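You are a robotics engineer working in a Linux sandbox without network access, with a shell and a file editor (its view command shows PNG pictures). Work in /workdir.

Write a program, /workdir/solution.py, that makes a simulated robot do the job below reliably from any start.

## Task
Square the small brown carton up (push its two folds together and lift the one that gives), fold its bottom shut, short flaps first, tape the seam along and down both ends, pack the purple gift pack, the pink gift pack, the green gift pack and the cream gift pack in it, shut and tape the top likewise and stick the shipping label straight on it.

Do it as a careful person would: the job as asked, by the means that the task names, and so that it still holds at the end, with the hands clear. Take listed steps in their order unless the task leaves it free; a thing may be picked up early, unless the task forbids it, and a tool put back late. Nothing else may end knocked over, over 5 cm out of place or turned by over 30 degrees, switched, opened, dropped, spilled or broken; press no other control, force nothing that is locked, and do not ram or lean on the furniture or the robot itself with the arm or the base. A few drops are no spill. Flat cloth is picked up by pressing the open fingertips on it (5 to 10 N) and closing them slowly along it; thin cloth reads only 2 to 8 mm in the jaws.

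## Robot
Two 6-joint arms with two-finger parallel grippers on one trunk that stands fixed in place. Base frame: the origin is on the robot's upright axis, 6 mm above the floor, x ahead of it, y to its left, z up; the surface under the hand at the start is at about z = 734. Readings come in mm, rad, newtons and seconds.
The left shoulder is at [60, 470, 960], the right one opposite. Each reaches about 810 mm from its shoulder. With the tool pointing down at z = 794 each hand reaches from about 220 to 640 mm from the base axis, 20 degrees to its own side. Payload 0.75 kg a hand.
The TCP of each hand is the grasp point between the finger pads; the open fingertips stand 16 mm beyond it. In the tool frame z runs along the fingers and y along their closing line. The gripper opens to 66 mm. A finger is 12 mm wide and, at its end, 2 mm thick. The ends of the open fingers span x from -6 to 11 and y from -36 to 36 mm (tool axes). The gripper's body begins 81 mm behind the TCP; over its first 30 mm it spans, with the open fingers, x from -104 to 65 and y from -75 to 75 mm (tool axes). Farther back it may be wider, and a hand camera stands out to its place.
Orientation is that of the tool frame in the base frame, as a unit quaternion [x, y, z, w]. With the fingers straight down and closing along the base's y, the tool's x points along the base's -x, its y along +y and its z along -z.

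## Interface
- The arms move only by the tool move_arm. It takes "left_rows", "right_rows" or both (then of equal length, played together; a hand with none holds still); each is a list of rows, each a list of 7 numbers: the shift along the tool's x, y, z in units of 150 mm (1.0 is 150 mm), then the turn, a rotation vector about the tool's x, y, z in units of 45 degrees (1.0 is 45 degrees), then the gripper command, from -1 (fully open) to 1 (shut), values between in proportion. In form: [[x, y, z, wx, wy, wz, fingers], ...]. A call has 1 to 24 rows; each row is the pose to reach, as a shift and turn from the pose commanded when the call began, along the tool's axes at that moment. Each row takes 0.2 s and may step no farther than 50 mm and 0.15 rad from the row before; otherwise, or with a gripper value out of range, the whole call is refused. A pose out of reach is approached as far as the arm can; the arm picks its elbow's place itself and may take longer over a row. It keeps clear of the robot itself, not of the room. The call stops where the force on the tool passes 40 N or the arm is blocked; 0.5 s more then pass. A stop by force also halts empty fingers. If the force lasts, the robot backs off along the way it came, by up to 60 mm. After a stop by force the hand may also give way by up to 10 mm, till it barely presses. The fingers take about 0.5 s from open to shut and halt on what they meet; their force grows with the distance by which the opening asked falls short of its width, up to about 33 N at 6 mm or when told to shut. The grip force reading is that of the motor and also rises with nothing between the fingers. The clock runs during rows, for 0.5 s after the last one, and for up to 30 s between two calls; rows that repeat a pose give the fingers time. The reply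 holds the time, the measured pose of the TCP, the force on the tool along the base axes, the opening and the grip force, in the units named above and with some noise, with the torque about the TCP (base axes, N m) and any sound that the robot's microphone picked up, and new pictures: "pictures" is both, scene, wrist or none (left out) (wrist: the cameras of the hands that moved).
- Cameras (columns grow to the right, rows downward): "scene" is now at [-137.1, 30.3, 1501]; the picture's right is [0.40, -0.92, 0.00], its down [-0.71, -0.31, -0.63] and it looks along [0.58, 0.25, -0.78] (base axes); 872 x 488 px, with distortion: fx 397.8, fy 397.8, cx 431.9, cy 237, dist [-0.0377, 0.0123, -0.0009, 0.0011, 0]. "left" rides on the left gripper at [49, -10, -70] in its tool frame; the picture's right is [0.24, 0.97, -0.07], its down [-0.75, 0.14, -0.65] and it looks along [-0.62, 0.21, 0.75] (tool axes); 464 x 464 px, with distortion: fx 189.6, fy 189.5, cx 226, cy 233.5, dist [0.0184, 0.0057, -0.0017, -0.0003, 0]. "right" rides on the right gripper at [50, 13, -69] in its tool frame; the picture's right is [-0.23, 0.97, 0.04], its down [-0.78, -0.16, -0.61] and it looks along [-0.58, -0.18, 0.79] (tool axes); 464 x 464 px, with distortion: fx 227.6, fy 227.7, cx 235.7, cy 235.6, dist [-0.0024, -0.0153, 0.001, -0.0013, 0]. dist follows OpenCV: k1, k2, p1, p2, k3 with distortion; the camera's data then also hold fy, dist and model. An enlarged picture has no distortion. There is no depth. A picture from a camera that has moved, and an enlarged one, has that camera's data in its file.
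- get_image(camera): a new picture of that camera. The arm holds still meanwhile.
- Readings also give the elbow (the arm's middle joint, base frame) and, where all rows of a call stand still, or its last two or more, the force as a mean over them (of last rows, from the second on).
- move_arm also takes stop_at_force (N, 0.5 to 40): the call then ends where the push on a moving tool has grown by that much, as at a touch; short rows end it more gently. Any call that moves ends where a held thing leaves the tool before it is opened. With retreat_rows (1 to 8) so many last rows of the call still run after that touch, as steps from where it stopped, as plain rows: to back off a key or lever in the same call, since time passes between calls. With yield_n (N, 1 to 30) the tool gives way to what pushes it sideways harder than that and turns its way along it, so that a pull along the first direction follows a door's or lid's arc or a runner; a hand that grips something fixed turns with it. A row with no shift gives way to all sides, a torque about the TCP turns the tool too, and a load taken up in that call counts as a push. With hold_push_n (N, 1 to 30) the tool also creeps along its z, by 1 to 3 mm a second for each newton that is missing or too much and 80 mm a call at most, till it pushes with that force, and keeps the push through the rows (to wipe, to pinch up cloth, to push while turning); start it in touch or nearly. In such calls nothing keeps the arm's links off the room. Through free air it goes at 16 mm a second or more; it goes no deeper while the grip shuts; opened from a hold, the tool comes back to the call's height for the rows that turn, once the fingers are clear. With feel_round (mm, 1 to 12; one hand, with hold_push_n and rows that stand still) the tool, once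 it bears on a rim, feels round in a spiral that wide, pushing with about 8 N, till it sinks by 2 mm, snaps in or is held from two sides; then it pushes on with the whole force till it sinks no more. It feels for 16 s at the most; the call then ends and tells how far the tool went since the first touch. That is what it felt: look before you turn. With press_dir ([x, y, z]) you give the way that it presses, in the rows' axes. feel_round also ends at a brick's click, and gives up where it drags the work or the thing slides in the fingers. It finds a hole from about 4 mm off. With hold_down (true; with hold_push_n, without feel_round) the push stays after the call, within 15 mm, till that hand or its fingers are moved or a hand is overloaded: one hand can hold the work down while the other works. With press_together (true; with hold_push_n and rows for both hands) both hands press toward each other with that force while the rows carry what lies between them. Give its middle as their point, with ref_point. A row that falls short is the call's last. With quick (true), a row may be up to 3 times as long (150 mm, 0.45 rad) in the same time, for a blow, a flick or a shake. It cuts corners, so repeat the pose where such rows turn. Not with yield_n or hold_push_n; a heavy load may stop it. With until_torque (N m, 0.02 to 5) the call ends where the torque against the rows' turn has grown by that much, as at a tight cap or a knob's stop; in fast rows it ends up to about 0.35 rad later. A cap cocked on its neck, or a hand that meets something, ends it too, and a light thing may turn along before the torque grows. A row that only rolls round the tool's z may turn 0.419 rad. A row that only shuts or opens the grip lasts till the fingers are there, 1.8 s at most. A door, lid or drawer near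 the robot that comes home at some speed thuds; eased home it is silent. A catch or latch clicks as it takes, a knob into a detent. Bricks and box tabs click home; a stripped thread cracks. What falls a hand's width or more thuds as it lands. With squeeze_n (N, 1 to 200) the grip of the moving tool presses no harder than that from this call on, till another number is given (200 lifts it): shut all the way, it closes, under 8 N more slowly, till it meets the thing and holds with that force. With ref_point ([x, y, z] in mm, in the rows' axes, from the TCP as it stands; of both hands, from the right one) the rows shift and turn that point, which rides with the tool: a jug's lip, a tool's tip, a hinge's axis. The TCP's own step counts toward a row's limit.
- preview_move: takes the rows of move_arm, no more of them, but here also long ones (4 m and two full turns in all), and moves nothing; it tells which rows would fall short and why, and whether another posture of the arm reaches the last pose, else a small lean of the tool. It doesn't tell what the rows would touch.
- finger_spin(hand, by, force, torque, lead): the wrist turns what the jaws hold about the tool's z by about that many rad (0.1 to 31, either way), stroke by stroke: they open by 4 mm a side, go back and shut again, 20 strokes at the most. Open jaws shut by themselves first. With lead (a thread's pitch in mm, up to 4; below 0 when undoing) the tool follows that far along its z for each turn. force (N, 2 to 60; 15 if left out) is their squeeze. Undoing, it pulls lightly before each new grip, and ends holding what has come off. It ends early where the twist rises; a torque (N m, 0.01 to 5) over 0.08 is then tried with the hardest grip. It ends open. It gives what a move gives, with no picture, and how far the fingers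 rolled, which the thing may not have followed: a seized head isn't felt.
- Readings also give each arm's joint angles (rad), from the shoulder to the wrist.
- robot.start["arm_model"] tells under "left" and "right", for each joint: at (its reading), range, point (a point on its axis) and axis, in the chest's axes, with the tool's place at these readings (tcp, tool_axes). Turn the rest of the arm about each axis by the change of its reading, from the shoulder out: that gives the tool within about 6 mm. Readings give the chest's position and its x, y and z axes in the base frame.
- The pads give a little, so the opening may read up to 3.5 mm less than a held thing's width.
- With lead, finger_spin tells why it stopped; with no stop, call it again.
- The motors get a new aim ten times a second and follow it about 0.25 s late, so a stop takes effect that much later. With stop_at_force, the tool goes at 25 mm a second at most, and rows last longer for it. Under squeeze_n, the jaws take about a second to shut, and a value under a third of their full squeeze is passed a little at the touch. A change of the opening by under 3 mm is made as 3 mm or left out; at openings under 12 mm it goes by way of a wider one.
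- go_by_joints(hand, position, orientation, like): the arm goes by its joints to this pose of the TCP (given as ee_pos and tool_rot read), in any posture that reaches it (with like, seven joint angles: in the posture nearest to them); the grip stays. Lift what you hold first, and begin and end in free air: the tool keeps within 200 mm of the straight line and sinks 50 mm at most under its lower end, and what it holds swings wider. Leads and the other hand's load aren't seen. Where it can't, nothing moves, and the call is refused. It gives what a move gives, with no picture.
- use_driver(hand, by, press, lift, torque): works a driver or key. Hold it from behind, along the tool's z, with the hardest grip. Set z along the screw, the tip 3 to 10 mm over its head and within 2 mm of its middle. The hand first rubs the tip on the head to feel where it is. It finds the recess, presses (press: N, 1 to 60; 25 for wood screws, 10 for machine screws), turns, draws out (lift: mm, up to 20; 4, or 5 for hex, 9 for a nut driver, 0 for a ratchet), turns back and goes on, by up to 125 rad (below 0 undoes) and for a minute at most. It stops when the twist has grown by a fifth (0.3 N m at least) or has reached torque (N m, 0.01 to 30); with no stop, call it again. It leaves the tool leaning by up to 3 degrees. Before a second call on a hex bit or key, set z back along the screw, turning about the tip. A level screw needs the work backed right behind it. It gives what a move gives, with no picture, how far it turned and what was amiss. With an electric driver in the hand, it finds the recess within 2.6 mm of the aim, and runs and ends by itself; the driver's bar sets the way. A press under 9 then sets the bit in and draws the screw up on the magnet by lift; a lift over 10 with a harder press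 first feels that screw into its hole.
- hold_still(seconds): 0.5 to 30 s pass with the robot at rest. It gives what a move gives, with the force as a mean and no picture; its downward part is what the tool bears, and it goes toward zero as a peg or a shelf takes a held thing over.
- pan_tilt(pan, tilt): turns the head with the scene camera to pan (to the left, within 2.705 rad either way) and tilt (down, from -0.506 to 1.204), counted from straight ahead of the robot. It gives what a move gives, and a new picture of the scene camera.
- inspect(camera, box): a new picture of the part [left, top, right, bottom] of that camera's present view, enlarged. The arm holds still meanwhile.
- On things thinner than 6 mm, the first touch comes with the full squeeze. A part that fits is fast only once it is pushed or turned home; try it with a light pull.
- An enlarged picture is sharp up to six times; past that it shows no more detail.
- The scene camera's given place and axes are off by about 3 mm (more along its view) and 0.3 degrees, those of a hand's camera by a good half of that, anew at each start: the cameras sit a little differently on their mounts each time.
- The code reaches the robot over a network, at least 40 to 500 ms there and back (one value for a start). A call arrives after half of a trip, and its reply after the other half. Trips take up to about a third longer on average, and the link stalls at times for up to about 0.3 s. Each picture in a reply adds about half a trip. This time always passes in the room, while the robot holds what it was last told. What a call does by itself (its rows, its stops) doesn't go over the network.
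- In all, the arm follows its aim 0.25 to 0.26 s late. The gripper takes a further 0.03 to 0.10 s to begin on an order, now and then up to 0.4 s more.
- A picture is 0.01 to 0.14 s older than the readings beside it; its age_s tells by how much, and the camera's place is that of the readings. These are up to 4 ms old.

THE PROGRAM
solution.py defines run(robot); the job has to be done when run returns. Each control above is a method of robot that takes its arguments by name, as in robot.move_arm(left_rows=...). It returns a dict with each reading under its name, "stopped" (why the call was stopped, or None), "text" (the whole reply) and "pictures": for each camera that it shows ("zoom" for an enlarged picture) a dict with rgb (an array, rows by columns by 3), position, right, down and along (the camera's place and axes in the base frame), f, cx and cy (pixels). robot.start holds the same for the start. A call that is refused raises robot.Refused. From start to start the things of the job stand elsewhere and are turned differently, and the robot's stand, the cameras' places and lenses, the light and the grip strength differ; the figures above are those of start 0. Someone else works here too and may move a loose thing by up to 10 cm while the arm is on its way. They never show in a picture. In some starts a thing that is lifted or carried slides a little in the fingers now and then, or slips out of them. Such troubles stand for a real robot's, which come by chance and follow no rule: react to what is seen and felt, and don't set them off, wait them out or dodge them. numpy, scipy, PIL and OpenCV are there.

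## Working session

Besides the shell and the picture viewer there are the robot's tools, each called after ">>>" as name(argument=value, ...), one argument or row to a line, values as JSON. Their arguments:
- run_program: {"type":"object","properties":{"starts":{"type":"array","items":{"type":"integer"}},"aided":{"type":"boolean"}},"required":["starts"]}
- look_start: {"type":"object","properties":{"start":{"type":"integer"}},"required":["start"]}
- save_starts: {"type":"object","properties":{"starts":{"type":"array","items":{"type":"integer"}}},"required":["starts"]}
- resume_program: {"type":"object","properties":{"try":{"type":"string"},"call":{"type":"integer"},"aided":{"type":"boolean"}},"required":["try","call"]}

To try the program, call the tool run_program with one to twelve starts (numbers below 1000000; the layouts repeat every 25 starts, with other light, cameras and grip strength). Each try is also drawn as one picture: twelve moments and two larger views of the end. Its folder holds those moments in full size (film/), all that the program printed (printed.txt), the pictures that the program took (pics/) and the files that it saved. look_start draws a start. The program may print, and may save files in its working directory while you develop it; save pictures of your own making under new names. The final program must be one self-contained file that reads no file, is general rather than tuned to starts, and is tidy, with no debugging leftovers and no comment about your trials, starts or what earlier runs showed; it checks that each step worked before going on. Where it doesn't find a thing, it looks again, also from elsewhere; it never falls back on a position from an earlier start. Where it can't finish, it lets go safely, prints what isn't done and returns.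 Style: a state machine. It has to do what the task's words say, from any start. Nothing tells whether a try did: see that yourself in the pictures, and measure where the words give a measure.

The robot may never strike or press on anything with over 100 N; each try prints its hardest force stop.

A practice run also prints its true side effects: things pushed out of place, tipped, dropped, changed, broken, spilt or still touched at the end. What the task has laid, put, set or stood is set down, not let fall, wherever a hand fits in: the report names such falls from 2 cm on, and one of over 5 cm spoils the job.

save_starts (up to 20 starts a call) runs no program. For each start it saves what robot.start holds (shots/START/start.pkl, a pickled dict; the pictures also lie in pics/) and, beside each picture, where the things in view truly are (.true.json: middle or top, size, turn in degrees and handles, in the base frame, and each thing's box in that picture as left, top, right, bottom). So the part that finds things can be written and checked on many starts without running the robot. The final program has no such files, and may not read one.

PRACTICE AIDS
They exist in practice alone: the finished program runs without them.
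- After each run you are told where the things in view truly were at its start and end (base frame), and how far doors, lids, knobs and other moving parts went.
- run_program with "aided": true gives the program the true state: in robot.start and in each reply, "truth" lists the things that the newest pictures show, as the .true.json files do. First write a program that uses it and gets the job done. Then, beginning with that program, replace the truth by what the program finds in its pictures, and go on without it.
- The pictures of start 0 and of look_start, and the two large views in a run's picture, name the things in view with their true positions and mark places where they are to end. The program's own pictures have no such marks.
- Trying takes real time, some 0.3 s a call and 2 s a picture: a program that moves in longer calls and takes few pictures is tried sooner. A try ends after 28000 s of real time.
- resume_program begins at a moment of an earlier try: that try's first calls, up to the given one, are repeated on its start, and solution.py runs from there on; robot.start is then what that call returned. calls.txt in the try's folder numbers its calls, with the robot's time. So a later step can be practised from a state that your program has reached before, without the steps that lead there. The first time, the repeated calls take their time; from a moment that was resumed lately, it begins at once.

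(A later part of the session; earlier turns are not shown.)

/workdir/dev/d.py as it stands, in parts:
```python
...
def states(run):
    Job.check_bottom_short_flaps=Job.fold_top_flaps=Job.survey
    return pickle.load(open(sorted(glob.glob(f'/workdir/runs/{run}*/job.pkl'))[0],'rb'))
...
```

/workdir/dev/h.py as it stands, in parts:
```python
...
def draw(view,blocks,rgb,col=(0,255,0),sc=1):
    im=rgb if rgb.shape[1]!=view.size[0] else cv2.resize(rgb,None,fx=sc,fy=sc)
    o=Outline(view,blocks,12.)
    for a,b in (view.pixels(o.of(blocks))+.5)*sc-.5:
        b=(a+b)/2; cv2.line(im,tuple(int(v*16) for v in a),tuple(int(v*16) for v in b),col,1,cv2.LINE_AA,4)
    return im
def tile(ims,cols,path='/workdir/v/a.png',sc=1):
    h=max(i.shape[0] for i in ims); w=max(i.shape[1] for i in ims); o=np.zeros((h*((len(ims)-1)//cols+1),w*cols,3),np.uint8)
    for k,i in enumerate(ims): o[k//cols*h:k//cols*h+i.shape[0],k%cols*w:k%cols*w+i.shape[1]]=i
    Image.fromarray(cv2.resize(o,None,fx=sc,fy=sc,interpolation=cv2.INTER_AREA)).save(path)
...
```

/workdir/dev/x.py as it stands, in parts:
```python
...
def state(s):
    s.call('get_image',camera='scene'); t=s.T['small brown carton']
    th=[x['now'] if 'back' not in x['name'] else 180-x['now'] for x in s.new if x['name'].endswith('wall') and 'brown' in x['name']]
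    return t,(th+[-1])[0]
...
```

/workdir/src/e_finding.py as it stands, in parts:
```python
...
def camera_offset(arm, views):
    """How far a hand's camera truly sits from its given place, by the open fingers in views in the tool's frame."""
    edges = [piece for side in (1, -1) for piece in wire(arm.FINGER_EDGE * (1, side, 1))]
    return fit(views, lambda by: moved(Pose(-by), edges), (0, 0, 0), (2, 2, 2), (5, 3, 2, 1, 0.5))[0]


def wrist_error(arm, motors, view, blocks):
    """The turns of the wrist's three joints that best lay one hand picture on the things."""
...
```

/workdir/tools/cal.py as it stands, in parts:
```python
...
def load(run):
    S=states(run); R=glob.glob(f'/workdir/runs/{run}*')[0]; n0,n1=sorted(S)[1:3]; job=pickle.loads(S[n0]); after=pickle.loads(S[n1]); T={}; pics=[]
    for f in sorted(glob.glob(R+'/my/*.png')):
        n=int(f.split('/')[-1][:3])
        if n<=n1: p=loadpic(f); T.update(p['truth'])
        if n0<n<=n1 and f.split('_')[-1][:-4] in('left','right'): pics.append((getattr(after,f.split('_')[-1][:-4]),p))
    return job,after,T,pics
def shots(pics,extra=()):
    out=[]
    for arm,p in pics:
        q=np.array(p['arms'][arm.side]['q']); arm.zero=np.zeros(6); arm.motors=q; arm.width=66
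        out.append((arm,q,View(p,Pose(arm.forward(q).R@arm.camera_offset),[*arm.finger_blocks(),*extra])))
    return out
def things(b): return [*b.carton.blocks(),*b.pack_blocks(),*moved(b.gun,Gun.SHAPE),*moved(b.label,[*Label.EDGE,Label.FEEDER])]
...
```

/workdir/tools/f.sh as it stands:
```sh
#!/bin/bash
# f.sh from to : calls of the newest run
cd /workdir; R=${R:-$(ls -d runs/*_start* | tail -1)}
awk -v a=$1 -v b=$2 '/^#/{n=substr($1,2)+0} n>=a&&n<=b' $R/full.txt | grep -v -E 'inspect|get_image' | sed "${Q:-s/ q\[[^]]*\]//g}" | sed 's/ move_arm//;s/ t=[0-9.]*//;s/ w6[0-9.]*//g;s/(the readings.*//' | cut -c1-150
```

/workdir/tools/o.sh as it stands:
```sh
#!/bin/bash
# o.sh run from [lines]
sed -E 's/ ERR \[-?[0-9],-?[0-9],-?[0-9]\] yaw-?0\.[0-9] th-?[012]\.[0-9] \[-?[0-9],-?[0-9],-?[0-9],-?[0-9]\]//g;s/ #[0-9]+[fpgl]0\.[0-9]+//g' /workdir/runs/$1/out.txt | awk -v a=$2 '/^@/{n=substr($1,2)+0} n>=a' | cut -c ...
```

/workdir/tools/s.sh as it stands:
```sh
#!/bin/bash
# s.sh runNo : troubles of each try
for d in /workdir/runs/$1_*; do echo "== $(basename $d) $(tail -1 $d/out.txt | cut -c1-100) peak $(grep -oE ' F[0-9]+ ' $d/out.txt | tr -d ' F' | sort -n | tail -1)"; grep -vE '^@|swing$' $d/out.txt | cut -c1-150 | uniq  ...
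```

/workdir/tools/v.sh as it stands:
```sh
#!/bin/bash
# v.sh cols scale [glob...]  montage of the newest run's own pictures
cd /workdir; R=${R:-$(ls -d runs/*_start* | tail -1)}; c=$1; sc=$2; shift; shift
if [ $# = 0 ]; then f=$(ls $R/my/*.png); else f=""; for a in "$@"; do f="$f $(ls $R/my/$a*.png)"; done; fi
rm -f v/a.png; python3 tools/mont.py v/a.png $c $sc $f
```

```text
truly, at the start (base frame, mm): small brown carton middle [378.0, 60.0, 737.0], turned -99.0 degrees; purple gift pack middle [364.0, 347.0, 752.0], turned -127.0 degrees; small brown carton inside top [334.0, 67.0, 824.0], turned -99.0 degrees; pink gift pack middle [479.0, 327.0, 752.0], turned -82.0 degrees; green gift pack middle [597.0, 325.0, 752.0], turned -115.0 degrees; cream gift pack middle [710.0, 328.0, 752.0], turned -96.0 degrees; shipping label middle [672.0, -265.0, 811.0], turned -93.0 degrees; small brown carton back bottom flap middle [260.0, -94.0, 747.0], turned to 0.0 degrees (shut 90.0, open 0.0); small brown carton back wall middle [352.0, -108.0, 747.0], turned to 178.0 degrees (shut 90.0, open 0.0); small brown carton front bottom flap middle [285.0, 74.0, 737.0], turned to 0.0 degrees (shut 90.0, open 0.0); small brown carton left bottom flap middle [294.0, 108.0, 744.0], turned to 0.0 degrees (shut 90.0, open 0.0); small brown carton left wall middle [383.0, 95.0, 744.0], turned to 2.0 degrees (shut 90.0, open 0.0); small brown carton back top flap middle [445.0, -122.0, 747.0], turned to 0.0 degrees (shut 90.0, open 0.0); small brown carton front top flap middle [471.0, 46.0, 737.0], turned to 0.0 degrees (shut 90.0, open 0.0); small brown carton left top flap middle [472.0, 81.0, 744.0], turned to 0.0 degrees (shut 90.0, open 0.0)
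truly, at the end (base frame, mm): small brown carton middle [348.0, -64.0, 788.0], turned 155.0 degrees; purple gift pack middle [327.0, 43.0, 759.0], turned -114.0 degrees; small brown carton inside top [385.0, 15.0, 743.0], turned 155.0 degrees; pink gift pack middle [386.0, 18.0, 756.0], turned -115.0 degrees; green gift pack middle [317.0, 43.0, 791.0], turned -115.0 degrees; cream gift pack middle [628.0, 331.0, 752.0], turned -111.0 degrees; shipping label middle [672.0, -265.0, 811.0], turned -93.0 degrees; red tape gun middle [448.0, -440.0, 765.0], turned 3.0 degrees; small brown carton back top flap middle [427.0, 114.0, 877.0], turned to -28.3 degrees (shut 90.0, open 0.0); small brown carton front top flap middle [339.0, -82.0, 877.0], turned to -28.0 degrees (shut 90.0, open 0.0)
truly, parts that move: small brown carton back bottom flap turns from 90 (shut) to 0 (open) degrees: 0 at the start, 0 to 90.4 on the way, 90.2 at the end; small brown carton back wall turns from 90 (shut) to 0 (open) degrees: 178 at the start, 45 to 178 on the way, 91.5 at the end; small brown carton front bottom flap turns from 90 (shut) to 0 (open) degrees: 0 at the start, 0 to 90.4 on the way, 90.2 at the end; small brown carton left bottom flap turns from 90 (shut) to 0 (open) degrees: 0 at the start, -1.7 to 163.6 on the way, 90 at the end; small brown carton left wall turns from 90 (shut) to 0 (open) degrees: 2 at the start, 2 to 135 on the way, 88.5 at the end; small brown carton back top flap turns from 90 (shut) to 0 (open) degrees: 0 at the start, -40.7 to 1.1 on the way, -28.3 at the end; small brown carton front top flap turns from 90 (shut) to 0 (open) degrees: 0 at the start, -40.9 to 3.5 on the way, -28 at the end; small brown carton left top flap turns from 90 (shut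) to 0 (open) degrees: 0 at the start, 0 to 0.1 on the way, 0.1 at the end

start 77: the program ran to its end; ended at 1081 s after 528 calls; force stops 0; side effects: none; picture: runs/134_start77/film.png
truly, at the start (base frame, mm): small brown carton middle [434.0, 166.0, 733.0], turned -103.0 degrees; purple gift pack middle [564.0, 496.0, 749.0], turned -74.0 degrees; small brown carton inside top [391.0, 176.0, 819.0], turned -103.0 degrees; pink gift pack middle [241.0, 331.0, 749.0], turned 102.0 degrees; green gift pack middle [319.0, 455.0, 749.0], turned 98.0 degrees; cream gift pack middle [480.0, 399.0, 749.0], turned 46.0 degrees; shipping label middle [634.0, -121.0, 806.0], turned -81.0 degrees; small brown carton back bottom flap middle [306.0, 21.0, 743.0], turned to 0.0 degrees (shut 90.0, open 0.0); small brown carton back wall middle [397.0, 0.0, 743.0], turned to 178.0 degrees (shut 90.0, open 0.0); small brown carton front bottom flap middle [343.0, 186.0, 733.0], turned to 0.0 degrees (shut 90.0, open 0.0); small brown carton left bottom flap middle [354.0, 220.0, 740.0], turned to 0.0 degrees (shut 90.0, open 0.0); small brown carton back top flap middle [489.0, -20.0, 743.0], turned to 0.0 degrees (shut 90.0, open 0.0); small brown carton left wall middle [442.0, 200.0, 740.0], turned to 2.0 degrees (shut 90.0, open 0.0); small brown carton front top flap middle [526.0, 146.0, 733.0], turned to 0.0 degrees (shut 90.0, open 0.0); small brown carton left top flap middle [530.0, 181.0, 740.0], turned to 0.0 degrees (shut 90.0, open 0.0); red tape gun middle [402.0, -305.0, 760.0], turned 57.0 degrees
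truly, at the end (base frame, mm): small brown carton middle [396.0, -1.0, 783.0], turned -175.0 degrees; purple gift pack middle [329.0, 80.0, 756.0], turned -86.0 degrees; small brown carton inside top [390.0, 85.0, 739.0], turned -175.0 degrees; pink gift pack middle [394.0, 89.0, 752.0], turned 94.0 degrees; green gift pack middle [319.0, 80.0, 791.0], turned 95.0 degrees; cream gift pack middle [383.0, 102.0, 787.0], turned 92.0 degrees; shipping label middle [390.0, 46.0, 836.0], turned -86.0 degrees; red tape gun middle [406.0, -302.0, 760.0], turned 57.0 degrees; white liner pad middle [500.0, -565.0, 744.0], turned -82.0 degrees; small brown carton back wall middle [381.0, 172.0, 783.0], turned to 90.5 degrees (shut 90.0, open 0.0); small brown carton back top flap middle [385.0, 129.0, 834.0], turned to 89.8 degrees (shut 90.0, open 0.0)
truly, parts that move: small brown carton back bottom flap turns from 90 (shut) to 0 (open) degrees: 0 at the start, 0 to 90 on the way, 90 at the end; small brown carton back wall turns from 90 (shut) to 0 (open) degrees: 178 at the start, 45.8 to 178 on the way, 90.5 at the end; small brown carton front bottom flap turns from 90 (shut) to 0 (open) degrees: 0 at the start, 0 to 90.4 on the way, 90 at the end; small brown carton left bottom flap turns from 90 (shut) to 0 (open) degrees: 0 at the start, -0.1 to 163.5 on the way, 89.7 at the end; small brown carton back top flap turns from 90 (shut) to 0 (open) degrees: 0 at the start, -32.3 to 89.8 on the way, 89.8 at the end; small brown carton left wall turns from 90 (shut) to 0 (open) degrees: 2 at the start, 2 to 134.2 on the way, 89.5 at the end; small brown carton front top flap turns from 90 (shut) to 0 (open) degrees: 0 at the start, -32.2 to 90.3 on the way, 90.1 at the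 end; small brown carton left top flap turns from 90 (shut) to 0 (open) degrees: 0 at the start, 0 to 159.9 on the way, 89.9 at the end
```

```bash
cd /workdir; tools/s.sh 134 | cut -c1-330; W=260 tools/o.sh 134_start67 0 14; echo; W=260 tools/o.sh 134_start76 330 30
```

```text
== 134_start57 @507 END [] peak 30
== 134_start64 @540 END [] peak 25
      1 pack_gift: a thing is no longer where it was
== 134_start66 @522 END [] peak 26
      1 pack_gift: a thing is no longer where it was
== 134_start67 @463 END ['square the carton up'] peak 14
      1 open_carton: a fingertip did not come down on the bench
      1 check_opened: the carton has not opened
      1 open_carton: a fingertip did not come down on the bench
      1 check_opened: the carton has not opened
      1 open_carton: a fingertip did not come down on the bench
      1 check_opened: the carton has not opened
      1 open_carton: a fingertip did not come down on the bench
== 134_start68 @506 END [] peak 27
== 134_start71 @511 END [] peak 28
== 134_start72 @504 END [] peak 36
== 134_start73 @543 END [] peak 34
      1    #64 L104 !! stopped in row 5 (left hand): the force on the tool passed its limit at 43 N 
      1 place_carton: stopped in row 5 (left hand): the force on the tool passed its limit at 43 N (the readings are from after the stop)
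      1 pack_gift: a thing is no longer where it was
== 134_start74 @527 END [] peak 33
== 134_start75 @504 END [] peak 26
== 134_start76 @469 END ['pack the cream gift pack'] peak 31
      1 pack_gift: the pink gift pack sits askew in the fingers
      5 pack_gift: the cream gift pack sits askew in the fingers
== 134_start77 @528 END [] peak 34
@0 survey F7 4s #7S0.61 #17S0.86 #19S0.68
@19 calibrate_arms F7 20s #39cal0.61 [-0.5 0. -0.1 1.2 0.2 -2.2] [ 1.  1.1 3.5 6.2 -1.3 4.5][-4,-9,1] #39cal0.61 [-0.5 0. -0.1 1.2 0.2 -2.2] [ 1.  1.1 3.5 6.2 -1.3 4.5][-4,-9,1] #39cal0.61 [-0.5 0. -0.1 1.2 0.2 -2.2] [ 1.  1.1 3.5 6.2 -1.3 4.5][-4,-9,1] #41S0.
@41 clear_gun F0 1s #43S0.84
@43 clear_packs F14 7s #45S0.60 #55S0.84 #57S0.68 #62S0.54/0.76[-2,-1,0]
@74 place_carton F14 14s #78S0.61 #87S0.53 #97S0.86 #99S0.68 #103S0.50 #112S0.50 #122S0.85 #124S0.68 #128S0.47 #137S0.50 #147S0.86 #149S0.68
open_carton: a fingertip did not come down on the bench
@149 open_carton F8 0s #153S0.51
check_opened: the carton has not opened
@160 check_opened F0 1s #161Ly0.50 th2
@161 clear_packs F0 5s #163S0.51 #173S0.86 #175S0.68
@175 place_carton F11 14s #179S0.51 #188S0.53 #198S0.86 #200S0.68 #204S0.53 #213S0.51 #223S0.85 #225S0.68 #229S0.51 #238S0.50 #248S0.84 #250S0.68
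open_carton: a fingertip did not come down on the bench
@250 open_carton F8 0s #254S0.52
check_opened: the carton has not opened

@345 pack_gift F16 2s #346C0.75 [382,14,789] yaw65.0 th91.8 [-1,1,-30,-28] #351S0.44/0.78[-2,-11,0] #356C0.72 [382,14,789] yaw64.9 th91.8 [-1,2,-30,-28] #357H0.48[7,-1,-1][1,9,2] #364S0.80
pack_gift: the cream gift pack sits askew in the fingers
@366 pack_gift F15 5s #367C0.75 [382,14,789] yaw65.0 th92.2 [1,2,-30,-28] #372S0.49/0.76[-7,-9,0] #380S0.41/0.76[-6,-11,0] #385C0.72 [382,14,789] yaw64.9 th92.0 [1,2,-30,-28] #386H0.53[15,-2,3][0,30,0]
pack_gift: the cream gift pack sits askew in the fingers
@393 pack_gift F16 3s #394C0.75 [382,14,789] yaw65.0 th92.0 [1,2,-30,-28] #399S0.44/0.74[-6,-11,0] #404C0.71 [382,14,789] yaw64.9 th92.0 [1,2,-30,-28] #405H0.63[22,-2,3][0,34,1]
pack_gift: the cream gift pack sits askew in the fingers
@412 pack_gift F15 3s #413C0.75 [382,14,789] yaw65.0 th92.0 [1,2,-30,-28] #418S0.44/0.76[-6,-11,0] #423C0.71 [382,14,789] yaw64.9 th91.9 [1,2,-30,-27] #424H0.58[17,-1,-3][0,43,1]
pack_gift: the cream gift pack sits askew in the fingers
@431 pack_gift F18 3s #432C0.75 [382,14,789] yaw65.0 th92.1 [1,2,-30,-28] #437S0.40/0.76[-5,-11,0] #442C0.70 [382,14,789] yaw65.0 th91.9 [1,2,-30,-28] #443H0.47[1,-2,-1][0,33,1]
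pack_gift: the cream gift pack sits askew in the fingers
@450 pack_gift F17 3s #451C0.75 [382,14,789] yaw65.0 th92.1 [1,2,-30,-28] #456S0.41/0.75[-6,-11,0] #461C0.70 [382,14,789] yaw65.0 th91.9 [1,2,-30,-28] #462H0.53[17,-1,-3][0,43,1]
@469 END ['pack the cream gift pack']
```

```bash
cd /workdir && W=330 tools/o.sh 134_start76 0 3; W=260 tools/o.sh 134_start76 270 6; cat > tools/heldv.py <<'E'
import sys; sys.path.insert(0,'/workdir/dev')
from d import *
run=sys.argv[1]; log=states(run)
for n in sorted(log):
    job=pickle.loads(log[n])
    if job.state and job.state.__name__ in('clear_gun','open_carton','pack_gift'): print(n,job.state.__name__,round(job.bench.table,1),job.eyes.shift.round(1),job.left.camera_offset.round(1),job.right.camera_offset.round(1),job.bench.pack_size.round(1),{c:p.size.round(0).tolist() for c,p in job.bench.packs.items()})
E
python3 tools/heldv.py 134_start76 | cut -c1-260 | head -8;  python3 tools/heldv.py 134_start67 | cut -c1-260 | head -3; R=runs/134_start76 tools/v.sh 5 0.8 357 380 386 405 424; sed -n '/def calibrate_arms/,/def clear_gun/p;/def open_carton/,/def stand_carton/p' src/g_job.py; sed -n 200,242p src/e_finding.py
```

```text
@0 survey F6 5s #7S0.59 #17S0.78 #19S0.74
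@19 calibrate_arms F7 8s #39cal0.63 [-0.3 -0.4 0.4 3.2 -2.1 2.3] [ 0.1 1. -0.7 -2.  1.5 -1.8][-5,-3,-3] #41S0.59
@41 clear_gun F0 1s #43S0.79
@281 pack_gift F10 2s #282C0.76 [382,14,788] yaw65.0 th91.7 [-1,1,-30,-28] #287S0.41/0.84[2,-7,0] #292C0.75 [382,14,788] yaw64.9 th91.9 [-1,1,-30,-28] #293H0.78[3,-1,3][0,0,0] #298S0.80
pack_gift: the pink gift pack sits askew in the fingers
@300 pack_gift F10 2s #301C0.78 [382,14,788] yaw65.0 th91.7 [-1,1,-30,-28] #306S0.68/0.86[5,7,0] #311C0.74 [382,14,788] yaw64.9 th91.8 [-1,1,-30,-28] #312H0.61[22,-1,0][0,17,1]
@319 pack_gift F13 3s #320C0.77 [382,14,788] yaw65.0 th91.7 [-1,1,-30,-28] #329S0.69/0.86[5,7,0] #334C0.72 [382,14,789] yaw64.9 th91.7 [-1,1,-30,-28] #335H0.78[0,-1,2][0,0,0] #342S0.81
@345 pack_gift F16 2s #346C0.75 [382,14,789] yaw65.0 th91.8 [-1,1,-30,-28] #351S0.44/0.78[-2,-11,0] #356C0.72 [382,14,789] yaw64.9 th91.8 [-1,2,-30,-28] #357H0.48[7,-1,-1][1,9,2] #364S0.80
pack_gift: the cream gift pack sits askew in the fingers
41 clear_gun 735.7 [-4.9 -3.3 -2.7] [ 0.1 -2.4 -0.6] [ 1.5 -2.   0.9] [141.7  48.7  32.2] {'purple': [142.0, 49.0, 31.0], 'pink': [142.0, 49.0, 32.0], 'green': [142.0, 49.0, 33.0], 'cream': [142.0, 49.0, 32.0]}
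82 open_carton 735.7 [-4.9 -3.3 -2.7] [ 0.1 -2.4 -0.6] [ 1.5 -2.   0.9] [141.7  48.8  31.9] {'purple': [142.0, 49.0, 31.0], 'pink': [142.0, 49.0, 32.0], 'green': [142.0, 49.0, 32.0], 'cream': [142.0, 49.0, 32.0]}
281 pack_gift 735.7 [-4.9 -3.3 -2.7] [ 0.1 -2.4 -0.6] [ 1.5 -2.   0.9] [141.7  48.8  31.9] {'purple': [142.0, 49.0, 31.0], 'pink': [142.0, 49.0, 32.0], 'green': [142.0, 49.0, 32.0], 'cream': [142.0, 49.0, 32.0]}
300 pack_gift 735.7 [-4.9 -3.3 -2.7] [ 0.1 -2.4 -0.6] [ 1.5 -2.   0.9] [141.7  48.8  31.9] {'pink': [142.0, 49.0, 32.0], 'green': [142.0, 49.0, 32.0], 'cream': [142.0, 49.0, 32.0]}
319 pack_gift 735.7 [-4.9 -3.3 -2.7] [ 0.1 -2.4 -0.6] [ 1.5 -2.   0.9] [141.7  48.8  31.9] {'pink': [142.0, 49.0, 32.0], 'green': [142.0, 49.0, 32.0], 'cream': [142.0, 49.0, 32.0]}
345 pack_gift 735.7 [-4.9 -3.3 -2.7] [ 0.1 -2.4 -0.6] [ 1.5 -2.   0.9] [141.7  48.8  31.9] {'green': [142.0, 49.0, 33.0], 'cream': [142.0, 49.0, 32.0]}
366 pack_gift 735.7 [-4.9 -3.3 -2.7] [ 0.1 -2.4 -0.6] [ 1.5 -2.   0.9] [141.7  48.8  31.9] {'cream': [142.0, 49.0, 32.0]}
393 pack_gift 735.7 [-4.9 -3.3 -2.7] [ 0.1 -2.4 -0.6] [ 1.5 -2.   0.9] [141.7  48.8  31.9] {'cream': [142.0, 49.0, 31.0]}
41 clear_gun 742.7 [-4.2 -8.9  0.9] [-0.5 -1.4 -0.8] [ 2.2 -0.4 -1.3] [139.   47.8  36.2] {'purple': [139.0, 48.0, 37.0], 'pink': [140.0, 48.0, 35.0], 'green': [138.0, 48.0, 38.0], 'cream': [139.0, 48.0, 36.0]}
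149 open_carton 742.6 [-4.2 -8.9  0.9] [-0.5 -1.4 -0.8] [ 2.2 -0.4 -1.3] [138.9  47.8  37.9] {'purple': [139.0, 48.0, 37.0], 'pink': [140.0, 48.0, 36.0], 'green': [138.0, 48.0, 38.0], 'cream': [139.0, 48.0, 39.0]}
250 open_carton 742.7 [-4.2 -8.9  0.9] [-0.5 -1.4 -0.8] [ 2.2 -0.4 -1.3] [138.8  47.8  37.8] {'purple': [139.0, 48.0, 37.0], 'pink': [139.0, 48.0, 36.0], 'green': [138.0, 48.0, 38.0], 'cream': [138.0, 48.0, 39.0]}
    def calibrate_arms(self):
        """Each hand looks at the things from four sides, which tells where it truly is."""
        rig, bench = self.rig, self.bench
        self.again = self.survey
        shots = []
        for arm, side in ((self.left, 1), (self.right, -1)):
            own = []
            for bearing, slant, roll in ((60, 35, 180), (100, 35, 90), (75, 45, 0), (35, 35, -80)):
                ahead = turn(Z, -side * bearing)[:, 0]
                axes = aim(ahead * sin(slant) - Z * cos(slant), x=ahead) @ turn(Z, side * roll)
                camera = bench.carton.frame.p - 370 * axes[:, 2]
                rig.begin(arm, *([Pose.placing((50, 0, -70), camera + back * unit(arm.shoulder - camera), axes @ turn(Y, 25))]
                                 for back in (0, 50, 100, -50)))
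                own.append((arm.motors, rig.call("get_image", camera=arm.side)["pictures"][arm.side], arm.finger_blocks()))
            rig.park(arm)
            arm.camera_offset = camera_offset(arm, [View(picture, arm.forward(q).inverse()) for q, picture, _ in own])
            shots += [(arm, q, View(picture, Pose(arm.forward(q).R @ arm.camera_offset), fingers)) for q, picture, fingers in own]
        things = [*bench.carton.blocks(), *bench.pack_blocks(), *moved(bench.gun, Gun.SHAPE),
                  *moved(bench.label, [*Label.EDGE, Label.FEEDER])]
        zeros, shift, share = calibrate(shots, things)
        before = bench.base
        bench.see_flat_carton()
        if share < 0.5 - 0.03 * sum(self.failures.values()) or bench.base.gap(before)[0] > 3:
            raise Trouble("the hands' pictures do not agree with the scene")
        for arm, zero in zeros.items():
            arm.zero = zero
        bench.base, self.eyes.shift = bench.base.shifted(shift), shift
        bench.table += shift[2]
        return self.clear_gun

    def clear_gun(self):
    def open_carton(self):
        """Push the right fold, at the height of its crease, against the left hand, and lift it as it gives."""
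        rig, bench, left, right = self.rig, self.bench, self.left, self.right
        self.again = self.check_opened
        along = bench.base.R[:, 1]

        def tip(side, at, lean):
            return Pose.placing((2, -2 * side, 16), at, aim(-Z * cos(lean) - side * along * sin(lean), y=along))

        def beside(side, height):
            return tip(side, bench.base @ (-5, 219 * side - 86, height), 23 + 5 * side)

        def edge():
            return right.pose @ (2, 2, 16)

        for arm, way in self.both(beside, (90,), (0,)).items():
            rig.begin(arm, way)
        rig.move(self.both(beside, (50,)), grip=SHUT)
        self.check_flat_carton()
        rig.move(self.both(beside, (18,)), mm=12)
        for arm in (left, right):
            if not rig.touch(arm, -40 * Z) or abs((arm.pose @ TIP)[2] - bench.table) > 9:
                raise Trouble("a fingertip did not come down on the bench")
        ajar = max(0.0, bench.gape - 4)
        start = edge() + Z * (self.push_height + Carton.SHORT * sin(ajar))
        rig.play({left: [left.command.shifted(-4 * Z)]})
        rig.move({right: [tip(-1, start - 5 * along, 24), tip(-1, start + 2 * along - 2 * Z, 24)]}, mm=3)
        for _ in range(17):
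            if -right.force @ along < 11:
                rig.play({right: [right.command.shifted(3 * along + 0.4 * Z * (start - edge()))]})
        if not 12 < (edge() - start) @ along < 42:
            self.push_height -= 1.0
            raise Trouble("the hands did not meet the folds")
        crease, radius, arc = edge() + Carton.SHORT * (along * cos(ajar) - Z * sin(ajar)) - 6 * Z, Carton.SHORT - 8, []
        rig.play({right: [right.command.shifted((Z + 0.4 * along) * lift) for lift in (8, 16, 22, 26)]})
        for angle in np.linspace(10 + ajar, 74, 9):
            spoke = Z * sin(angle) - along * cos(angle)
            arc.append(tip(-1, crease + radius * spoke, 24))
            rig.play({right: right.commands(arc[-1:])})
            radius += np.clip((right.force @ spoke - np.interp(angle, (18, 42), (20, 10))) / 3, -3, 4)
            if np.linalg.norm(edge() - crease) > Carton.SHORT + 8 or -right.force @ along > 34:
                self.push_height += 1.0
                break
        down = arc[:1:-1] if len(arc) > 6 else [arc[-1].shifted(-2.5 * len(arc) * along), arc[0].shifted(-5 * along)]
        rig.move({right: [*down, down[-1].shifted(10 * Z - 45 * along), down[-1].shifted(90 * Z - 60 * along)]}, mm=20)
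        rig.move({left: left.pose.shifted(100 * Z + 20 * along)})
        return self.check_opened

    def check_opened(self):
        self.rig.park(self.left, self.right)
        self.bench.see_lying_carton()
        self.again = self.clear_packs
        if self.bench.carton.corner < 12:
            raise Trouble("the carton has not opened")
        return self.stand_carton

    def stand_carton(self):
def camera_offset(arm, views):
    """How far a hand's camera truly sits from its given place, by the open fingers in views in the tool's frame."""
    edges = [piece for side in (1, -1) for piece in wire(arm.FINGER_EDGE * (1, side, 1))]
    return fit(views, lambda by: moved(Pose(-by), edges), (0, 0, 0), (2, 2, 2), (5, 3, 2, 1, 0.5))[0]


def wrist_error(arm, motors, view, blocks):
    """The turns of the wrist's three joints that best lay one hand picture on the things."""
    _, fore, wrist, tool = arm.chain(motors)
    axes = np.array([fore.R[:, 2], fore.R[:, 1], tool.R[:, 2]]) * arm.signs[3:, None]
    edges = Outline(view, blocks, 40.0).of(blocks) - wrist.p
    blurred, best = cv2.GaussianBlur(view.tones, (0, 0), 2.0), np.zeros(3)
    for steps, width in ((np.arange(-10, 10.1, 1.25), 7.0), (np.arange(-1.5, 1.6, 0.5), 4.0)):
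        trials = best + np.radians(list(itertools.product(steps, repeat=3)))
        turned = np.einsum("nij,kej->nkei", Rotation.from_rotvec(-trials @ axes).as_matrix(), edges) + wrist.p
        best = trials[view.contrast(turned, blurred, width).sum(1).argmax()]
    return best


def calibrate(sightings, blocks):
    """The zero errors of the arms' joints, and the shift of the things, that make hand pictures match the things.

    A sighting is an arm, the readings of its joints, and a view taken at them. One that disagrees is left out."""
    arms = list(dict.fromkeys(arm for arm, _, _ in sightings))
    mounts = [arm.forward(motors).inverse() @ view.frame for arm, motors, view in sightings]

    def build(numbers):
        errors = numbers[3:].reshape(-1, 6)
        for (arm, motors, view), mount, play in zip(sightings, mounts, errors[len(arms):]):
            view.frame = arm.forward(motors + errors[arms.index(arm)] + play) @ mount
        return moved(Pose(numbers[:3]), blocks)

    singly = np.concatenate([np.zeros(3 + 6 * len(arms)), *[(0, 0, 0, *wrist_error(*sighting, blocks)) for sighting in sightings]])
    spread = np.r_[5, 5, 4, np.radians([1, 1, 1, 3, 3, 3] * len(arms) + [0.15, 0.15, 0.2, 0.3, 0.3, 0.3] * len(sightings))]
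    numbers, share = fit([view for _, _, view in sightings], build, 0 * singly, spread, (12, 12, 9, 6, 4, 2.5, 2), singly)
    errors = numbers[3:].reshape(-1, 6)
    plays = np.linalg.norm(errors[len(arms):], axis=1)
    if plays.max() > 0.025 and len(sightings) > 3 * len(arms):
        build(0 * numbers)
        return calibrate([sighting for sighting, play in zip(sightings, plays) if play < plays.max()], blocks)
    return dict(zip(arms, errors)), numbers[:3], share
```

View /workdir/v/a.png

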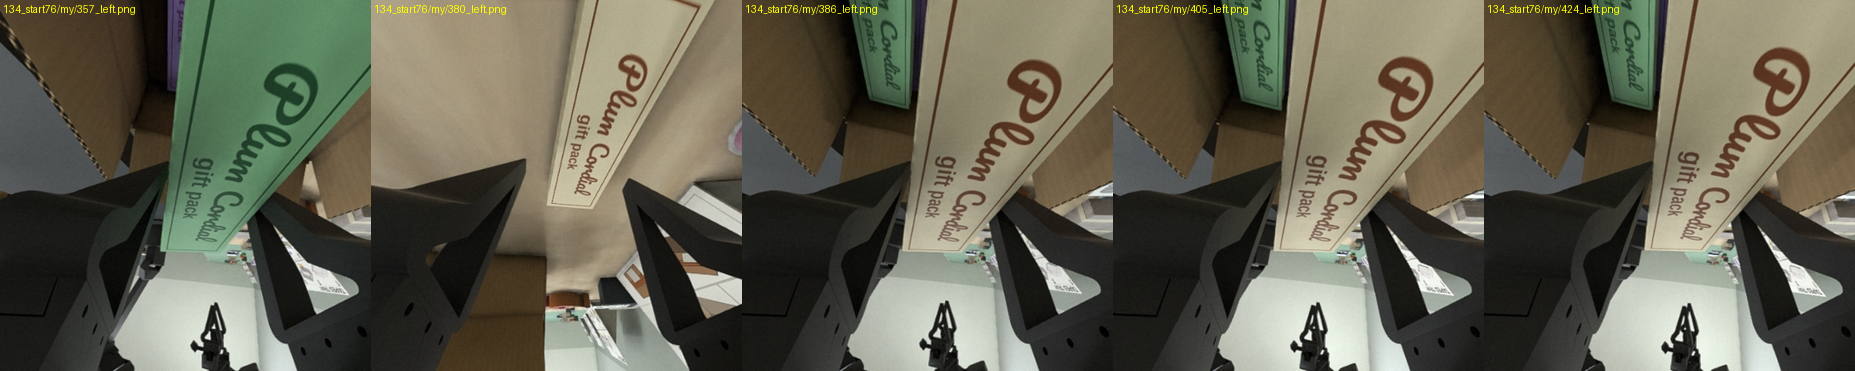

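```bash
cd /workdir && R=runs/134_start67 tools/f.sh 76 86 | cut -c1-200; R=runs/134_start67 tools/f.sh 100 112 | cut -c1-200;  R=runs/134_start67 tools/f.sh 149 160 | cut -c1-200; for s in 57 64 66 67 68 71 72 73 74 75 76 77; do echo -n "$s: "; grep -E " L(102|104) " runs/134_start$s/full.txt | head -2 | sed -E 's/ w[0-9.]+ s[0-9]+ q\[[^]]*\]//g; s/move_arm //' | tr '\n' ' '; grep -E " L26[45] " runs/134_start$s/full.txt | head -2 | sed -E 's/ w[0-9.]+ s[0-9]+ q\[[^]]*\]//g; s/move_arm //' | tr '\n' ' '; echo; done
```

```text
#76 L99 l p[350,164,832] F[-4,5,1] w0.0 s26
#77 L99 r p[320,-155,838] F[1,1,2] w0.0 s25
#79 L101 l p[353,164,790] F[0,-1,3] w0.0 s26 r p[319,-154,793] F[1,0,2] w0.0 s25
#80 L102 l p[353,164,766] F[1,0,4] w0.0 s26 r p[318,-154,769] F[2,1,2] w0.0 s26
#81 L104 l p[335,138,766] F[4,4,13] w0.0 s26 r p[303,-181,759] F[4,5,-3] w0.0 s25
#82 L106 l p[327,134,766] F[8,-4,6] w0.0 s26 r p[295,-182,758] F[5,4,-4] w0.0 s26
#83 L107 l p[326,142,831] F[0,0,-5] w0.0 s26 r p[299,-184,834] F[0,-1,-3] w0.0 s26
#84 L234 l p[286,467,1080] F[5,0,3] w0.0 s26
#85 L234 r p[282,-472,1078] F[0,1,-3] w0.0 s26
#100 L98 l p[284,468,1081] F[5,-1,2] w0.0 s26 r p[282,-473,1078] F[0,1,-4] w0.0 s26
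#101 L99 l p[326,134,833] F[-4,4,2] w0.0 s26
#102 L99 r p[315,-188,836] F[1,1,2] w0.0 s26
#104 L101 l p[328,135,790] F[1,-1,2] w0.0 s26 r p[315,-184,793] F[1,1,2] w0.0 s25
#105 L102 l p[328,135,767] F[1,-1,2] w0.0 s26 r p[316,-184,769] F[1,0,2] w0.0 s26
#106 L104 l p[329,133,766] F[1,-2,7] w0.0 s26 r p[303,-181,758] F[5,4,-2] w0.0 s26
#107 L106 l p[327,135,766] F[7,-6,4] w0.0 s26 r p[298,-179,758] F[4,4,-4] w0.0 s26
#108 L107 l p[324,141,831] F[0,0,-5] w0.0 s26 r p[301,-183,833] F[1,0,-3] w0.0 s25
#109 L234 l p[284,469,1079] F[5,-1,2] w0.0 s26
#110 L234 r p[281,-472,1078] F[0,0,-4] w0.0 s26
#150 L260 l p[357,200,853] F[1,-1,3] w0.0 s26
#151 L260 r p[343,-251,855] F[0,0,2] w0.0 s26
#152 L261 l p[357,199,813] F[1,0,3] w0.0 s26 r p[345,-249,814] F[1,1,3] w0.0 s25
#154 L263 l p[358,199,778] F[0,0,3] w0.0 s26 r p[346,-249,782] F[1,2,3] w0.0 s26
#155 L265 l p[360,198,756] F[0,-3,2] w0.0 s26
   !! ["stopped in row 12 (left hand): the force on the tool changed by as much as was asked; the commanded pose now lies on the row's line, as far al
#156 L265 r p[347,-249,745] F[-3,-2,3] w0.0 s25
#157 L56 r p[348,-265,821] F[3,2,-4] w0.0 s25
#158 L57 r p[281,-471,1079] F[1,1,-4] w0.0 s26
#159 L56 l p[364,221,829] F[5,-4,-5] w0.0 s26
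#160 L57 l p[283,470,1080] F[0,0,-3] w0.0 s26
57: #66 L102 l p[333,246,764] F[-3,3,17] r p[350,-78,763] F[-4,-6,23] #67 L104 l p[337,192,764] F[-3,13,18] r p[331,-133,764] F[4,6,4] #91 L265 l p[359,251,754] F[0,-1,3] #92 L265 r p[362,-201,751] F[-2,-2,8] 
64: #80 L102 l p[372,197,757] F[0,0,5] r p[389,-121,759] F[-4,-4,7] #81 L104 l p[359,171,752] F[-1,11,11] r p[358,-149,762] F[7,1,8] #105 L265 l p[382,228,742] F[0,0,4] #106 L265 r p[377,-217,748] F[0,1,3] 
66: #66 L102 l p[420,162,768] F[1,-1,4] r p[400,-157,770] F[-2,-2,5] #67 L104 l p[338,127,765] F[7,-1,4] r p[339,-189,771] F[8,2,9] #91 L265 l p[364,189,754] F[-1,-2,3] #92 L265 r p[359,-255,758] F[1,2,2] 
67: #80 L102 l p[353,164,766] F[1,0,4] r p[318,-154,769] F[2,1,2] #81 L104 l p[335,138,766] F[4,4,13] r p[303,-181,759] F[4,5,-3] #155 L265 l p[360,198,756] F[0,-3,2] #156 L265 r p[347,-249,745] F[-3,-2,3] 
68: #63 L102 l p[320,179,762] F[0,1,2] r p[333,-141,766] F[0,-2,2] #64 L104 l p[351,161,759] F[-10,12,18] r p[354,-159,766] F[1,2,8] #88 L265 l p[378,220,749] F[-1,1,5] #89 L265 r p[383,-227,753] F[0,1,1] 
71: #63 L102 l p[364,139,774] F[1,-1,3] r p[313,-177,778] F[1,2,3] #64 L104 l p[355,139,772] F[0,5,10] r p[346,-180,777] F[-13,-9,21] #88 L265 l p[383,202,762] F[-3,0,5] #89 L265 r p[383,-246,764] F[1,0,3] 
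72: #65 L102 l p[325,214,768] F[1,-1,4] r p[460,-78,775] F[1,1,2] #66 L104 l p[355,168,767] F[-4,11,17] r p[358,-150,774] F[8,4,5] #90 L265 l p[380,229,757] F[-1,3,7] #91 L265 r p[400,-216,761] F[-1,-1,4] 
73: #63 L102 l p[340,192,760] F[2,1,10] r p[337,-126,763] F[1,2,2] #64 L104 l p[343,189,761] F[1,-2,-1] r p[337,-128,760] F[-3,-3,1] #115 L265 l p[353,245,750] F[0,-1,3] #116 L265 r p[362,-210,747] F[1,1,4] 
74: #83 L102 l p[479,168,763] F[-3,1,2] r p[386,-138,769] F[1,2,3] #84 L104 l p[358,163,764] F[8,-1,4] r p[359,-151,769] F[8,2,3] #108 L265 l p[383,226,753] F[-1,0,3] #109 L265 r p[376,-217,755] F[-3,-2,5] 
75: #65 L102 l p[379,230,759] F[1,-2,2] r p[364,-88,764] F[1,2,2] #66 L104 l p[337,200,757] F[8,3,7] r p[310,-117,764] F[7,1,5] #90 L265 l p[362,257,747] F[-1,2,6] #91 L265 r p[326,-187,750] F[-2,0,4] 
76: #63 L102 l p[359,140,760] F[-4,4,7] r p[311,-177,762] F[0,0,4] #64 L104 l p[354,159,760] F[2,-7,7] r p[350,-153,761] F[-8,-8,16] #88 L265 l p[386,223,751] F[-2,0,4] #89 L265 r p[373,-222,747] F[0,0,4] 
77: #65 L102 l p[424,250,756] F[1,1,13] r p[353,-62,760] F[0,1,1] #66 L104 l p[356,200,756] F[8,1,7] r p[328,-116,758] F[5,5,4] #115 L265 l p[362,242,746] F[-2,4,7] #116 L265 r p[323,-207,744] F[-1,0,4] 
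```

```bash
cd /workdir && ls tools | tr '\n' ' '; grep -h "calibrate_arms" runs/1{23,29,33,34}_start*/out.txt | sed -E 's/(#39cal[^#]*)+/\1/' | awk '{n=gsub(/cal0/,"cal0"); print}' | cut -c1-140; grep -c . /dev/null; for f in runs/1{21,23,29,33,34}_start*/out.txt; do n=$(grep calibrate_arms $f | head -1 | grep -o "cal0" | wc -l); [ $n -gt 1 ] && echo $f $n; done
```

```text
arc.py cal.py cartons.py cmdoff.py dry.py dry2.py dryall.sh dryjit.sh drymore.py ed.py f.sh finders.py go.sh gunmap.py heldv.py j.py jitter.py k.py last.py lay.py mont.py moved.py o.sh op.py open.py packall.py packfit.py packs.py s.py s.sh show.py slips.py still.py sur.py sur2.py taped.py tapeoff.py tones.py tp.py truepose.py v.sh @19 calibrate_arms F9 8s #41cal0.58 [-0.2 -0.3 0.4 1.5 -3.3 1.5] [-1.  0.3 -0.3 1. -0.3 -0.3][9,1,-3] #42f0.50 #43S0.68
@19 calibrate_arms F9 9s #42cal0.67 [-1.3 -0.4 0.3 3.2 -0.3 -1. ] [-0.7 -0.6 0.2 1.9 -0.4 2.2][3,-2,5] #43f0.53 #44S0.66
@19 calibrate_arms F9 9s #40cal0.66 [-0.7 0.7 -1.1 1.  1.8 -0.8] [ 1. -0.5 0.4 -1. -1.6 0.7][0,-5,-1] #41f0.42 #42S0.67
@19 calibrate_arms F7 9s #39cal0.67 [-0.4 -0.6 0.6 2.8 -1.4 0.9] [-1.  0.1 -0.3 1.2 1.6 1. ][3,-5,-1] #40f0.50 #41S0.55
@19 calibrate_arms F8 9s #42cal0.63 [-0.7 0.2 -0.4 2.1 -0.4 0.9] [ 0.4 -0.1 0.4 -1.2 -1.6 -2.5][-2,-4,0] #43f0.52 #44S0.66
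@19 calibrate_arms F7 9s #39cal0.68 [-1.1 -0.1 0.1 1.1 0.2 -3. ] [-3.2 -2.  1.8 10.2 -2.4 -1.8][4,0,-3] #40f0.30 #41S0.64
@19 calibrate_arms F7 9s #39cal0.71 [-0.7 -0.7 0.6 1.8 -0.8 0.9] [-1.8 1.1 -1.6 3.6 2.  0.5][-1,-1,-6] #40f0.44 #41S0.68
@19 calibrate_arms F8 9s #40cal0.66 [-0.6 0.9 -1.2 1.1 1.7 -0.9] [ 1. -0.6 0.6 -1.3 -1.7 1.2][-3,-4,-2] #41f0.56 #42S0.68
@19 calibrate_arms F7 15s #39cal0.61 [-1.1 -0.1 0.9 1.3 -0.7 0.3] [ 0.1 0.4 -0.6 0.4 -1.4 -1.4][3,3,5] #40f0.38 #41S0.60
@33 calibrate_arms F8 9s #53cal0.68 [ 1.6 1.3 -1. -4.1 -1.7 1.9] [ 0.2 1.3 -0.8 -2.9 0.3 -4.9][12,1,2] #54f0.44 #55S0.71
@19 calibrate_arms F8 10s #39cal0.68 [ 0.3 0.4 0.  0. -2. -2. ] [ 1.7 1.4 -1.1 -5.3 -0.5 -0.5][2,2,1] #40f0.39 #41S0.57
@20 calibrate_arms F8 9s #40cal0.62 [ 0.1 0.4 -0.6 0.3 0.4 -0.1] [ 0.7 0.5 -0.5 -2.6 0.8 1. ][-1,-1,3] #41f0.37 #42S0.59
@19 calibrate_arms F9 9s #41cal0.68 [-0.  0.4 -0.2 -0.4 -0. -4.6] [ 0.2 0.1 -0.6 0.8 -0.7 5.5][1,1,-1] #42f0.48 #43S0.62
@20 calibrate_arms F8 9s #40cal0.68 [ 0.8 -0.6 0.7 -1.8 -1.5 0.1] [-1.  1.2 -1.6 0.7 2.7 -1.1][2,0,0] #41f0.38 #42S0.61
@19 calibrate_arms F9 9s #43cal0.69 [ 0.7 0.7 -0.4 -2.1 0.5 1.8] [ 0.5 0.6 -0.5 -1.4 0.9 -2.2][-1,0,-1] #44f0.58 #45S0.73
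@19 calibrate_arms F8 9s #42cal0.73 [-0.1 0.3 -0.1 0.2 -1.1 -3.5] [ 1.  0.9 -0.9 -2.9 -0.2 -2.3][1,-2,-3] #43f0.56 #44S0.66
@19 calibrate_arms F6 9s #39cal0.68 [-0.5 -0.9 0.8 1.8 -0.7 1.1] [-1.7 1. -1.3 3.9 2.  0.1][0,0,-1] #40f0.39 #41S0.70
@19 calibrate_arms F9 8s #43cal0.68 [ 0.7 0.7 -0.4 -3.3 -0.8 1.1] [-0.6 0.4 -0.8 1.8 -0.1 0.6][-4,5,3] #44f0.45 #45S0.67
@19 calibrate_arms F7 9s #39cal0.65 [ 1.7 0.6 -0.5 -4.2 -2.2 -1.7] [ 0.9 1. -0.9 -2.1 -1.8 0. ][0,-1,0] #40f0.34 #41S0.63
@19 calibrate_arms F8 9s #42cal0.66 [ 0.6 0.  0.2 -1.2 -2. -1.4] [-0.2 1.2 -1.2 -1.6 1.9 -1.2][3,-1,-9] #43f0.49 #44S0.67
@19 calibrate_arms F9 9s #40cal0.71 [-0.5 -0.2 0.1 2. -1.3 -1.2] [-1.5 -0.2 -0.  4.2 -0.6 1. ][8,5,-5] #41f0.50 #42S0.65
@19 calibrate_arms F8 9s #39cal0.65 [ 2.1 0.9 -0.2 -5.8 -0.3 0.2] [ 0.8 1.6 -1.9 -1.3 1.8 4.6][1,2,6] #40f0.39 #41S0.63
@19 calibrate_arms F9 10s #43cal0.67 [ 0.2 0.1 -0.4 -0.2 -1.6 1.1] [-0.6 -0. -0.4 1.1 -0.9 5. ][4,-6,-6] #44f0.53 #45S0.73
@19 calibrate_arms F9 9s #44cal0.70 [ 0.9 -0.1 0.4 -2.6 -2.  4.4] [-0.3 1. -1.  0.4 -0.1 -1.5][7,3,-1] #45f0.52 #46S0.67
@19 calibrate_arms F10 9s #40cal0.64 [-0.1 -0.6 0.9 1.8 -3.6 1.7] [-0.7 0.2 -0.2 1.2 -0.5 -0.5][6,-3,1] #41f0.48 #42S0.69
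@19 calibrate_arms F9 9s #42cal0.72 [-1.1 -0.5 0.4 3.3 -0.4 -1. ] [-0.8 -0.7 0.3 1.9 -0.2 2.2][4,-4,9] #43f0.42 #44S0.71
@19 calibrate_arms F8 10s #39cal0.68 [-0.4 -0.7 0.8 3. -1.6 0.8] [-0.9 0.1 -0.3 1.3 1.5 1. ][-3,1,0] #40f0.45 #41S0.59
@19 calibrate_arms F8 8s #42cal0.66 [ 0.6 0.  0.3 -1.1 -2. -1.5] [-0.2 1.3 -1.3 -1.5 1.9 -1.3][3,-1,-9] #43f0.49 #44S0.68
@19 calibrate_arms F8 9s #40cal0.71 [-0.4 1. -1.1 0.8 1.6 -0.8] [ 1. -0.6 0.8 -0.9 -1.8 1. ][-1,-1,-1] #41f0.57 #42S0.71
@19 calibrate_arms F8 9s #42cal0.68 [-0.6 0.2 -0.3 2.2 -0.4 1.2] [ 0.3 -0.7 0.8 -1.1 -1.3 -2.5][6,5,1] #43f0.53 #44S0.71
@19 calibrate_arms F7 20s #39cal0.61 [-0.5 0. -0.1 1.2 0.2 -2.2] [ 1.  1.1 3.5 6.2 -1.3 4.5][-4,-9,1] #40f0.41 #41S0.60
@19 calibrate_arms F8 8s #39cal0.61 [-0.9 0.1 0.2 1.1 -0.4 0.2] [ 0.2 0.1 -0.4 0.5 -1.4 -1.1][1,-1,1] #40f0.35 #41S0.63
@19 calibrate_arms F7 8s #39cal0.67 [ 0.2 0.7 -1.  0.3 0.4 -0.2] [ 0.6 0.1 0.1 -2.4 0.4 0.7][-2,-9,-2] #40f0.39 #41S0.64
@19 calibrate_arms F9 9s #41cal0.62 [ 0.  0.2 0.2 -0.4 -0.3 -4.5] [ 0.2 0.1 -0.5 0.9 -0.7 5.5][0,5,5] #42f0.52 #43S0.60
@19 calibrate_arms F7 9s #39cal0.68 [ 1. -0.4 0.7 -1.7 -1.5 -0.1] [-0.9 1.1 -1.3 0.8 2.5 -1. ][-4,2,1] #40f0.38 #41S0.70
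@19 calibrate_arms F10 9s #43cal0.62 [ 0.6 0.6 -0.7 -2.3 0.6 2. ] [ 0.3 0.5 -0.5 -1.3 0.8 -2.8][-2,0,-2] #44f0.48 #45S0.65
@19 calibrate_arms F9 8s #41cal0.65 [-0.7 1. -1.7 2.9 -0.1 1.7] [ 1.1 0.3 -0.6 -3.4 -1.1 0.8][2,-3,-8] #42f0.39 #43S0.65
@19 calibrate_arms F7 8s #39cal0.63 [-0.3 -0.4 0.4 3.2 -2.1 2.3] [ 0.1 1. -0.7 -2.  1.5 -1.8][-5,-3,-3] #40f0.48 #41S0.59
@19 calibrate_arms F8 9s #41cal0.66 [ 1.8 -0.1 0.4 -4.1 -1.7 -1.6] [-0.3 0.7 -0.9 0.4 0.6 -0.6][6,-4,-1] #42f0.44 #43S0.67
0
runs/129_start43/out.txt 2
runs/134_start67/out.txt 3
```

```bash
cd /workdir && cat tools/cal.py; nproc; ls runs/134_start67/my | grep -E "(left|right).png" | head -12 | tr '\n' ' '; ls -d runs/*/job.pkl | wc -l; du -sh runs; df -h . | tail -1
```

```text
"""offline calibration on saved runs"""
import sys; sys.path.insert(0,'/workdir/dev')
from d import *
def load(run):
    S=states(run); R=glob.glob(f'/workdir/runs/{run}*')[0]; n0,n1=sorted(S)[1:3]; job=pickle.loads(S[n0]); after=pickle.loads(S[n1]); T={}; pics=[]
    for f in sorted(glob.glob(R+'/my/*.png')):
        n=int(f.split('/')[-1][:3])
        if n<=n1: p=loadpic(f); T.update(p['truth'])
        if n0<n<=n1 and f.split('_')[-1][:-4] in('left','right'): pics.append((getattr(after,f.split('_')[-1][:-4]),p))
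    return job,after,T,pics
def shots(pics,extra=()):
    out=[]
    for arm,p in pics:
        q=np.array(p['arms'][arm.side]['q']); arm.zero=np.zeros(6); arm.motors=q; arm.width=66
        out.append((arm,q,View(p,Pose(arm.forward(q).R@arm.camera_offset),[*arm.finger_blocks(),*extra])))
    return out
def things(b): return [*b.carton.blocks(),*b.pack_blocks(),*moved(b.gun,Gun.SHAPE),*moved(b.label,[*Label.EDGE,Label.FEEDER])]
def errs(b,T):
    return {'carton':b.base.p+2*Z-T['small brown carton']['centre'],**{c:f.p-b.pack_size[2]/2*Z-T[c+' gift pack']['centre'] for c,f in b.packs.items()},'gun':b.gun@(-37,-10,0)-T['red tape gun']['centre'],'label':b.label.p-T['shipping label']['centre']}
if __name__=='__main__':
  for run in sys.argv[1:]:
    job,after,T,pics=load(run); b=job.bench; print(run,'true shift',I(-np.median(list(errs(b,T).values()),0)),'off',I(after.left.camera_offset),I(after.right.camera_offset))
    for extra in((),):
        s=shots(pics,extra); z,shift,share=calibrate(s,things(b)); print('   ',f'{share:.2f}',I(shift),*[np.degrees(v) for v in z.values()])
  tile([draw(v,moved(Pose(shift),things(b)),p['rgb']) for (_,_,v),(_,p) in zip(s,pics)],4)
2
021_left.png 023_left.png 025_left.png 028_left.png 031_right.png 033_right.png 035_right.png 038_right.png 062_left.png 129
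17G	runs
/dev/vda        252G   19G   64G  23% /
```

```bash
cd /workdir && cat > tools/cal2.py <<'E'
import sys; sys.path.insert(0,'/workdir/tools')
from cal import *
if __name__=='__main__':
  for run in sys.argv[1:]:
    job,after,T,pics=load(run); b=job.bench; s=shots(pics); t=time.time()
    W=[np.degrees(wrist_error(*x,things(b))).round(1).tolist() for x in s]; print(run,time.time()-t); print('  ',W[:4]); print('  ',W[4:])
  tile([draw(v,things(b),p['rgb']) for (_,_,v),(_,p) in zip(s,pics)][4:],4)
E
python3 tools/cal2.py 123_start17 129_start43 134_start76 134_start67
```

```text
Traceback (most recent call last):
  File "/workdir/tools/cal2.py", line 6, in <module>
    W=[np.degrees(wrist_error(*x,things(b))).round(1).tolist() for x in s]; print(run,time.time()-t); print('  ',W[:4]); print('  ',W[4:])
                                 ~~~~~~^^^
  File "/workdir/tools/cal.py", line 17, in things
    def things(b): return [*b.carton.blocks(),*b.pack_blocks(),*moved(b.gun,Gun.SHAPE),*moved(b.label,[*Label.EDGE,Label.FEEDER])]
                                               ~~~~~~~~~~~~~^^
  File "/workdir/src/f_bench.py", line 15, in pack_blocks
    return [solid for colour, pack in self.packs.items() if colour != but for solid in pack.blocks()]
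                                                                                       ^^^^^^^^^^^
AttributeError: 'Pose' object has no attribute 'blocks'
```

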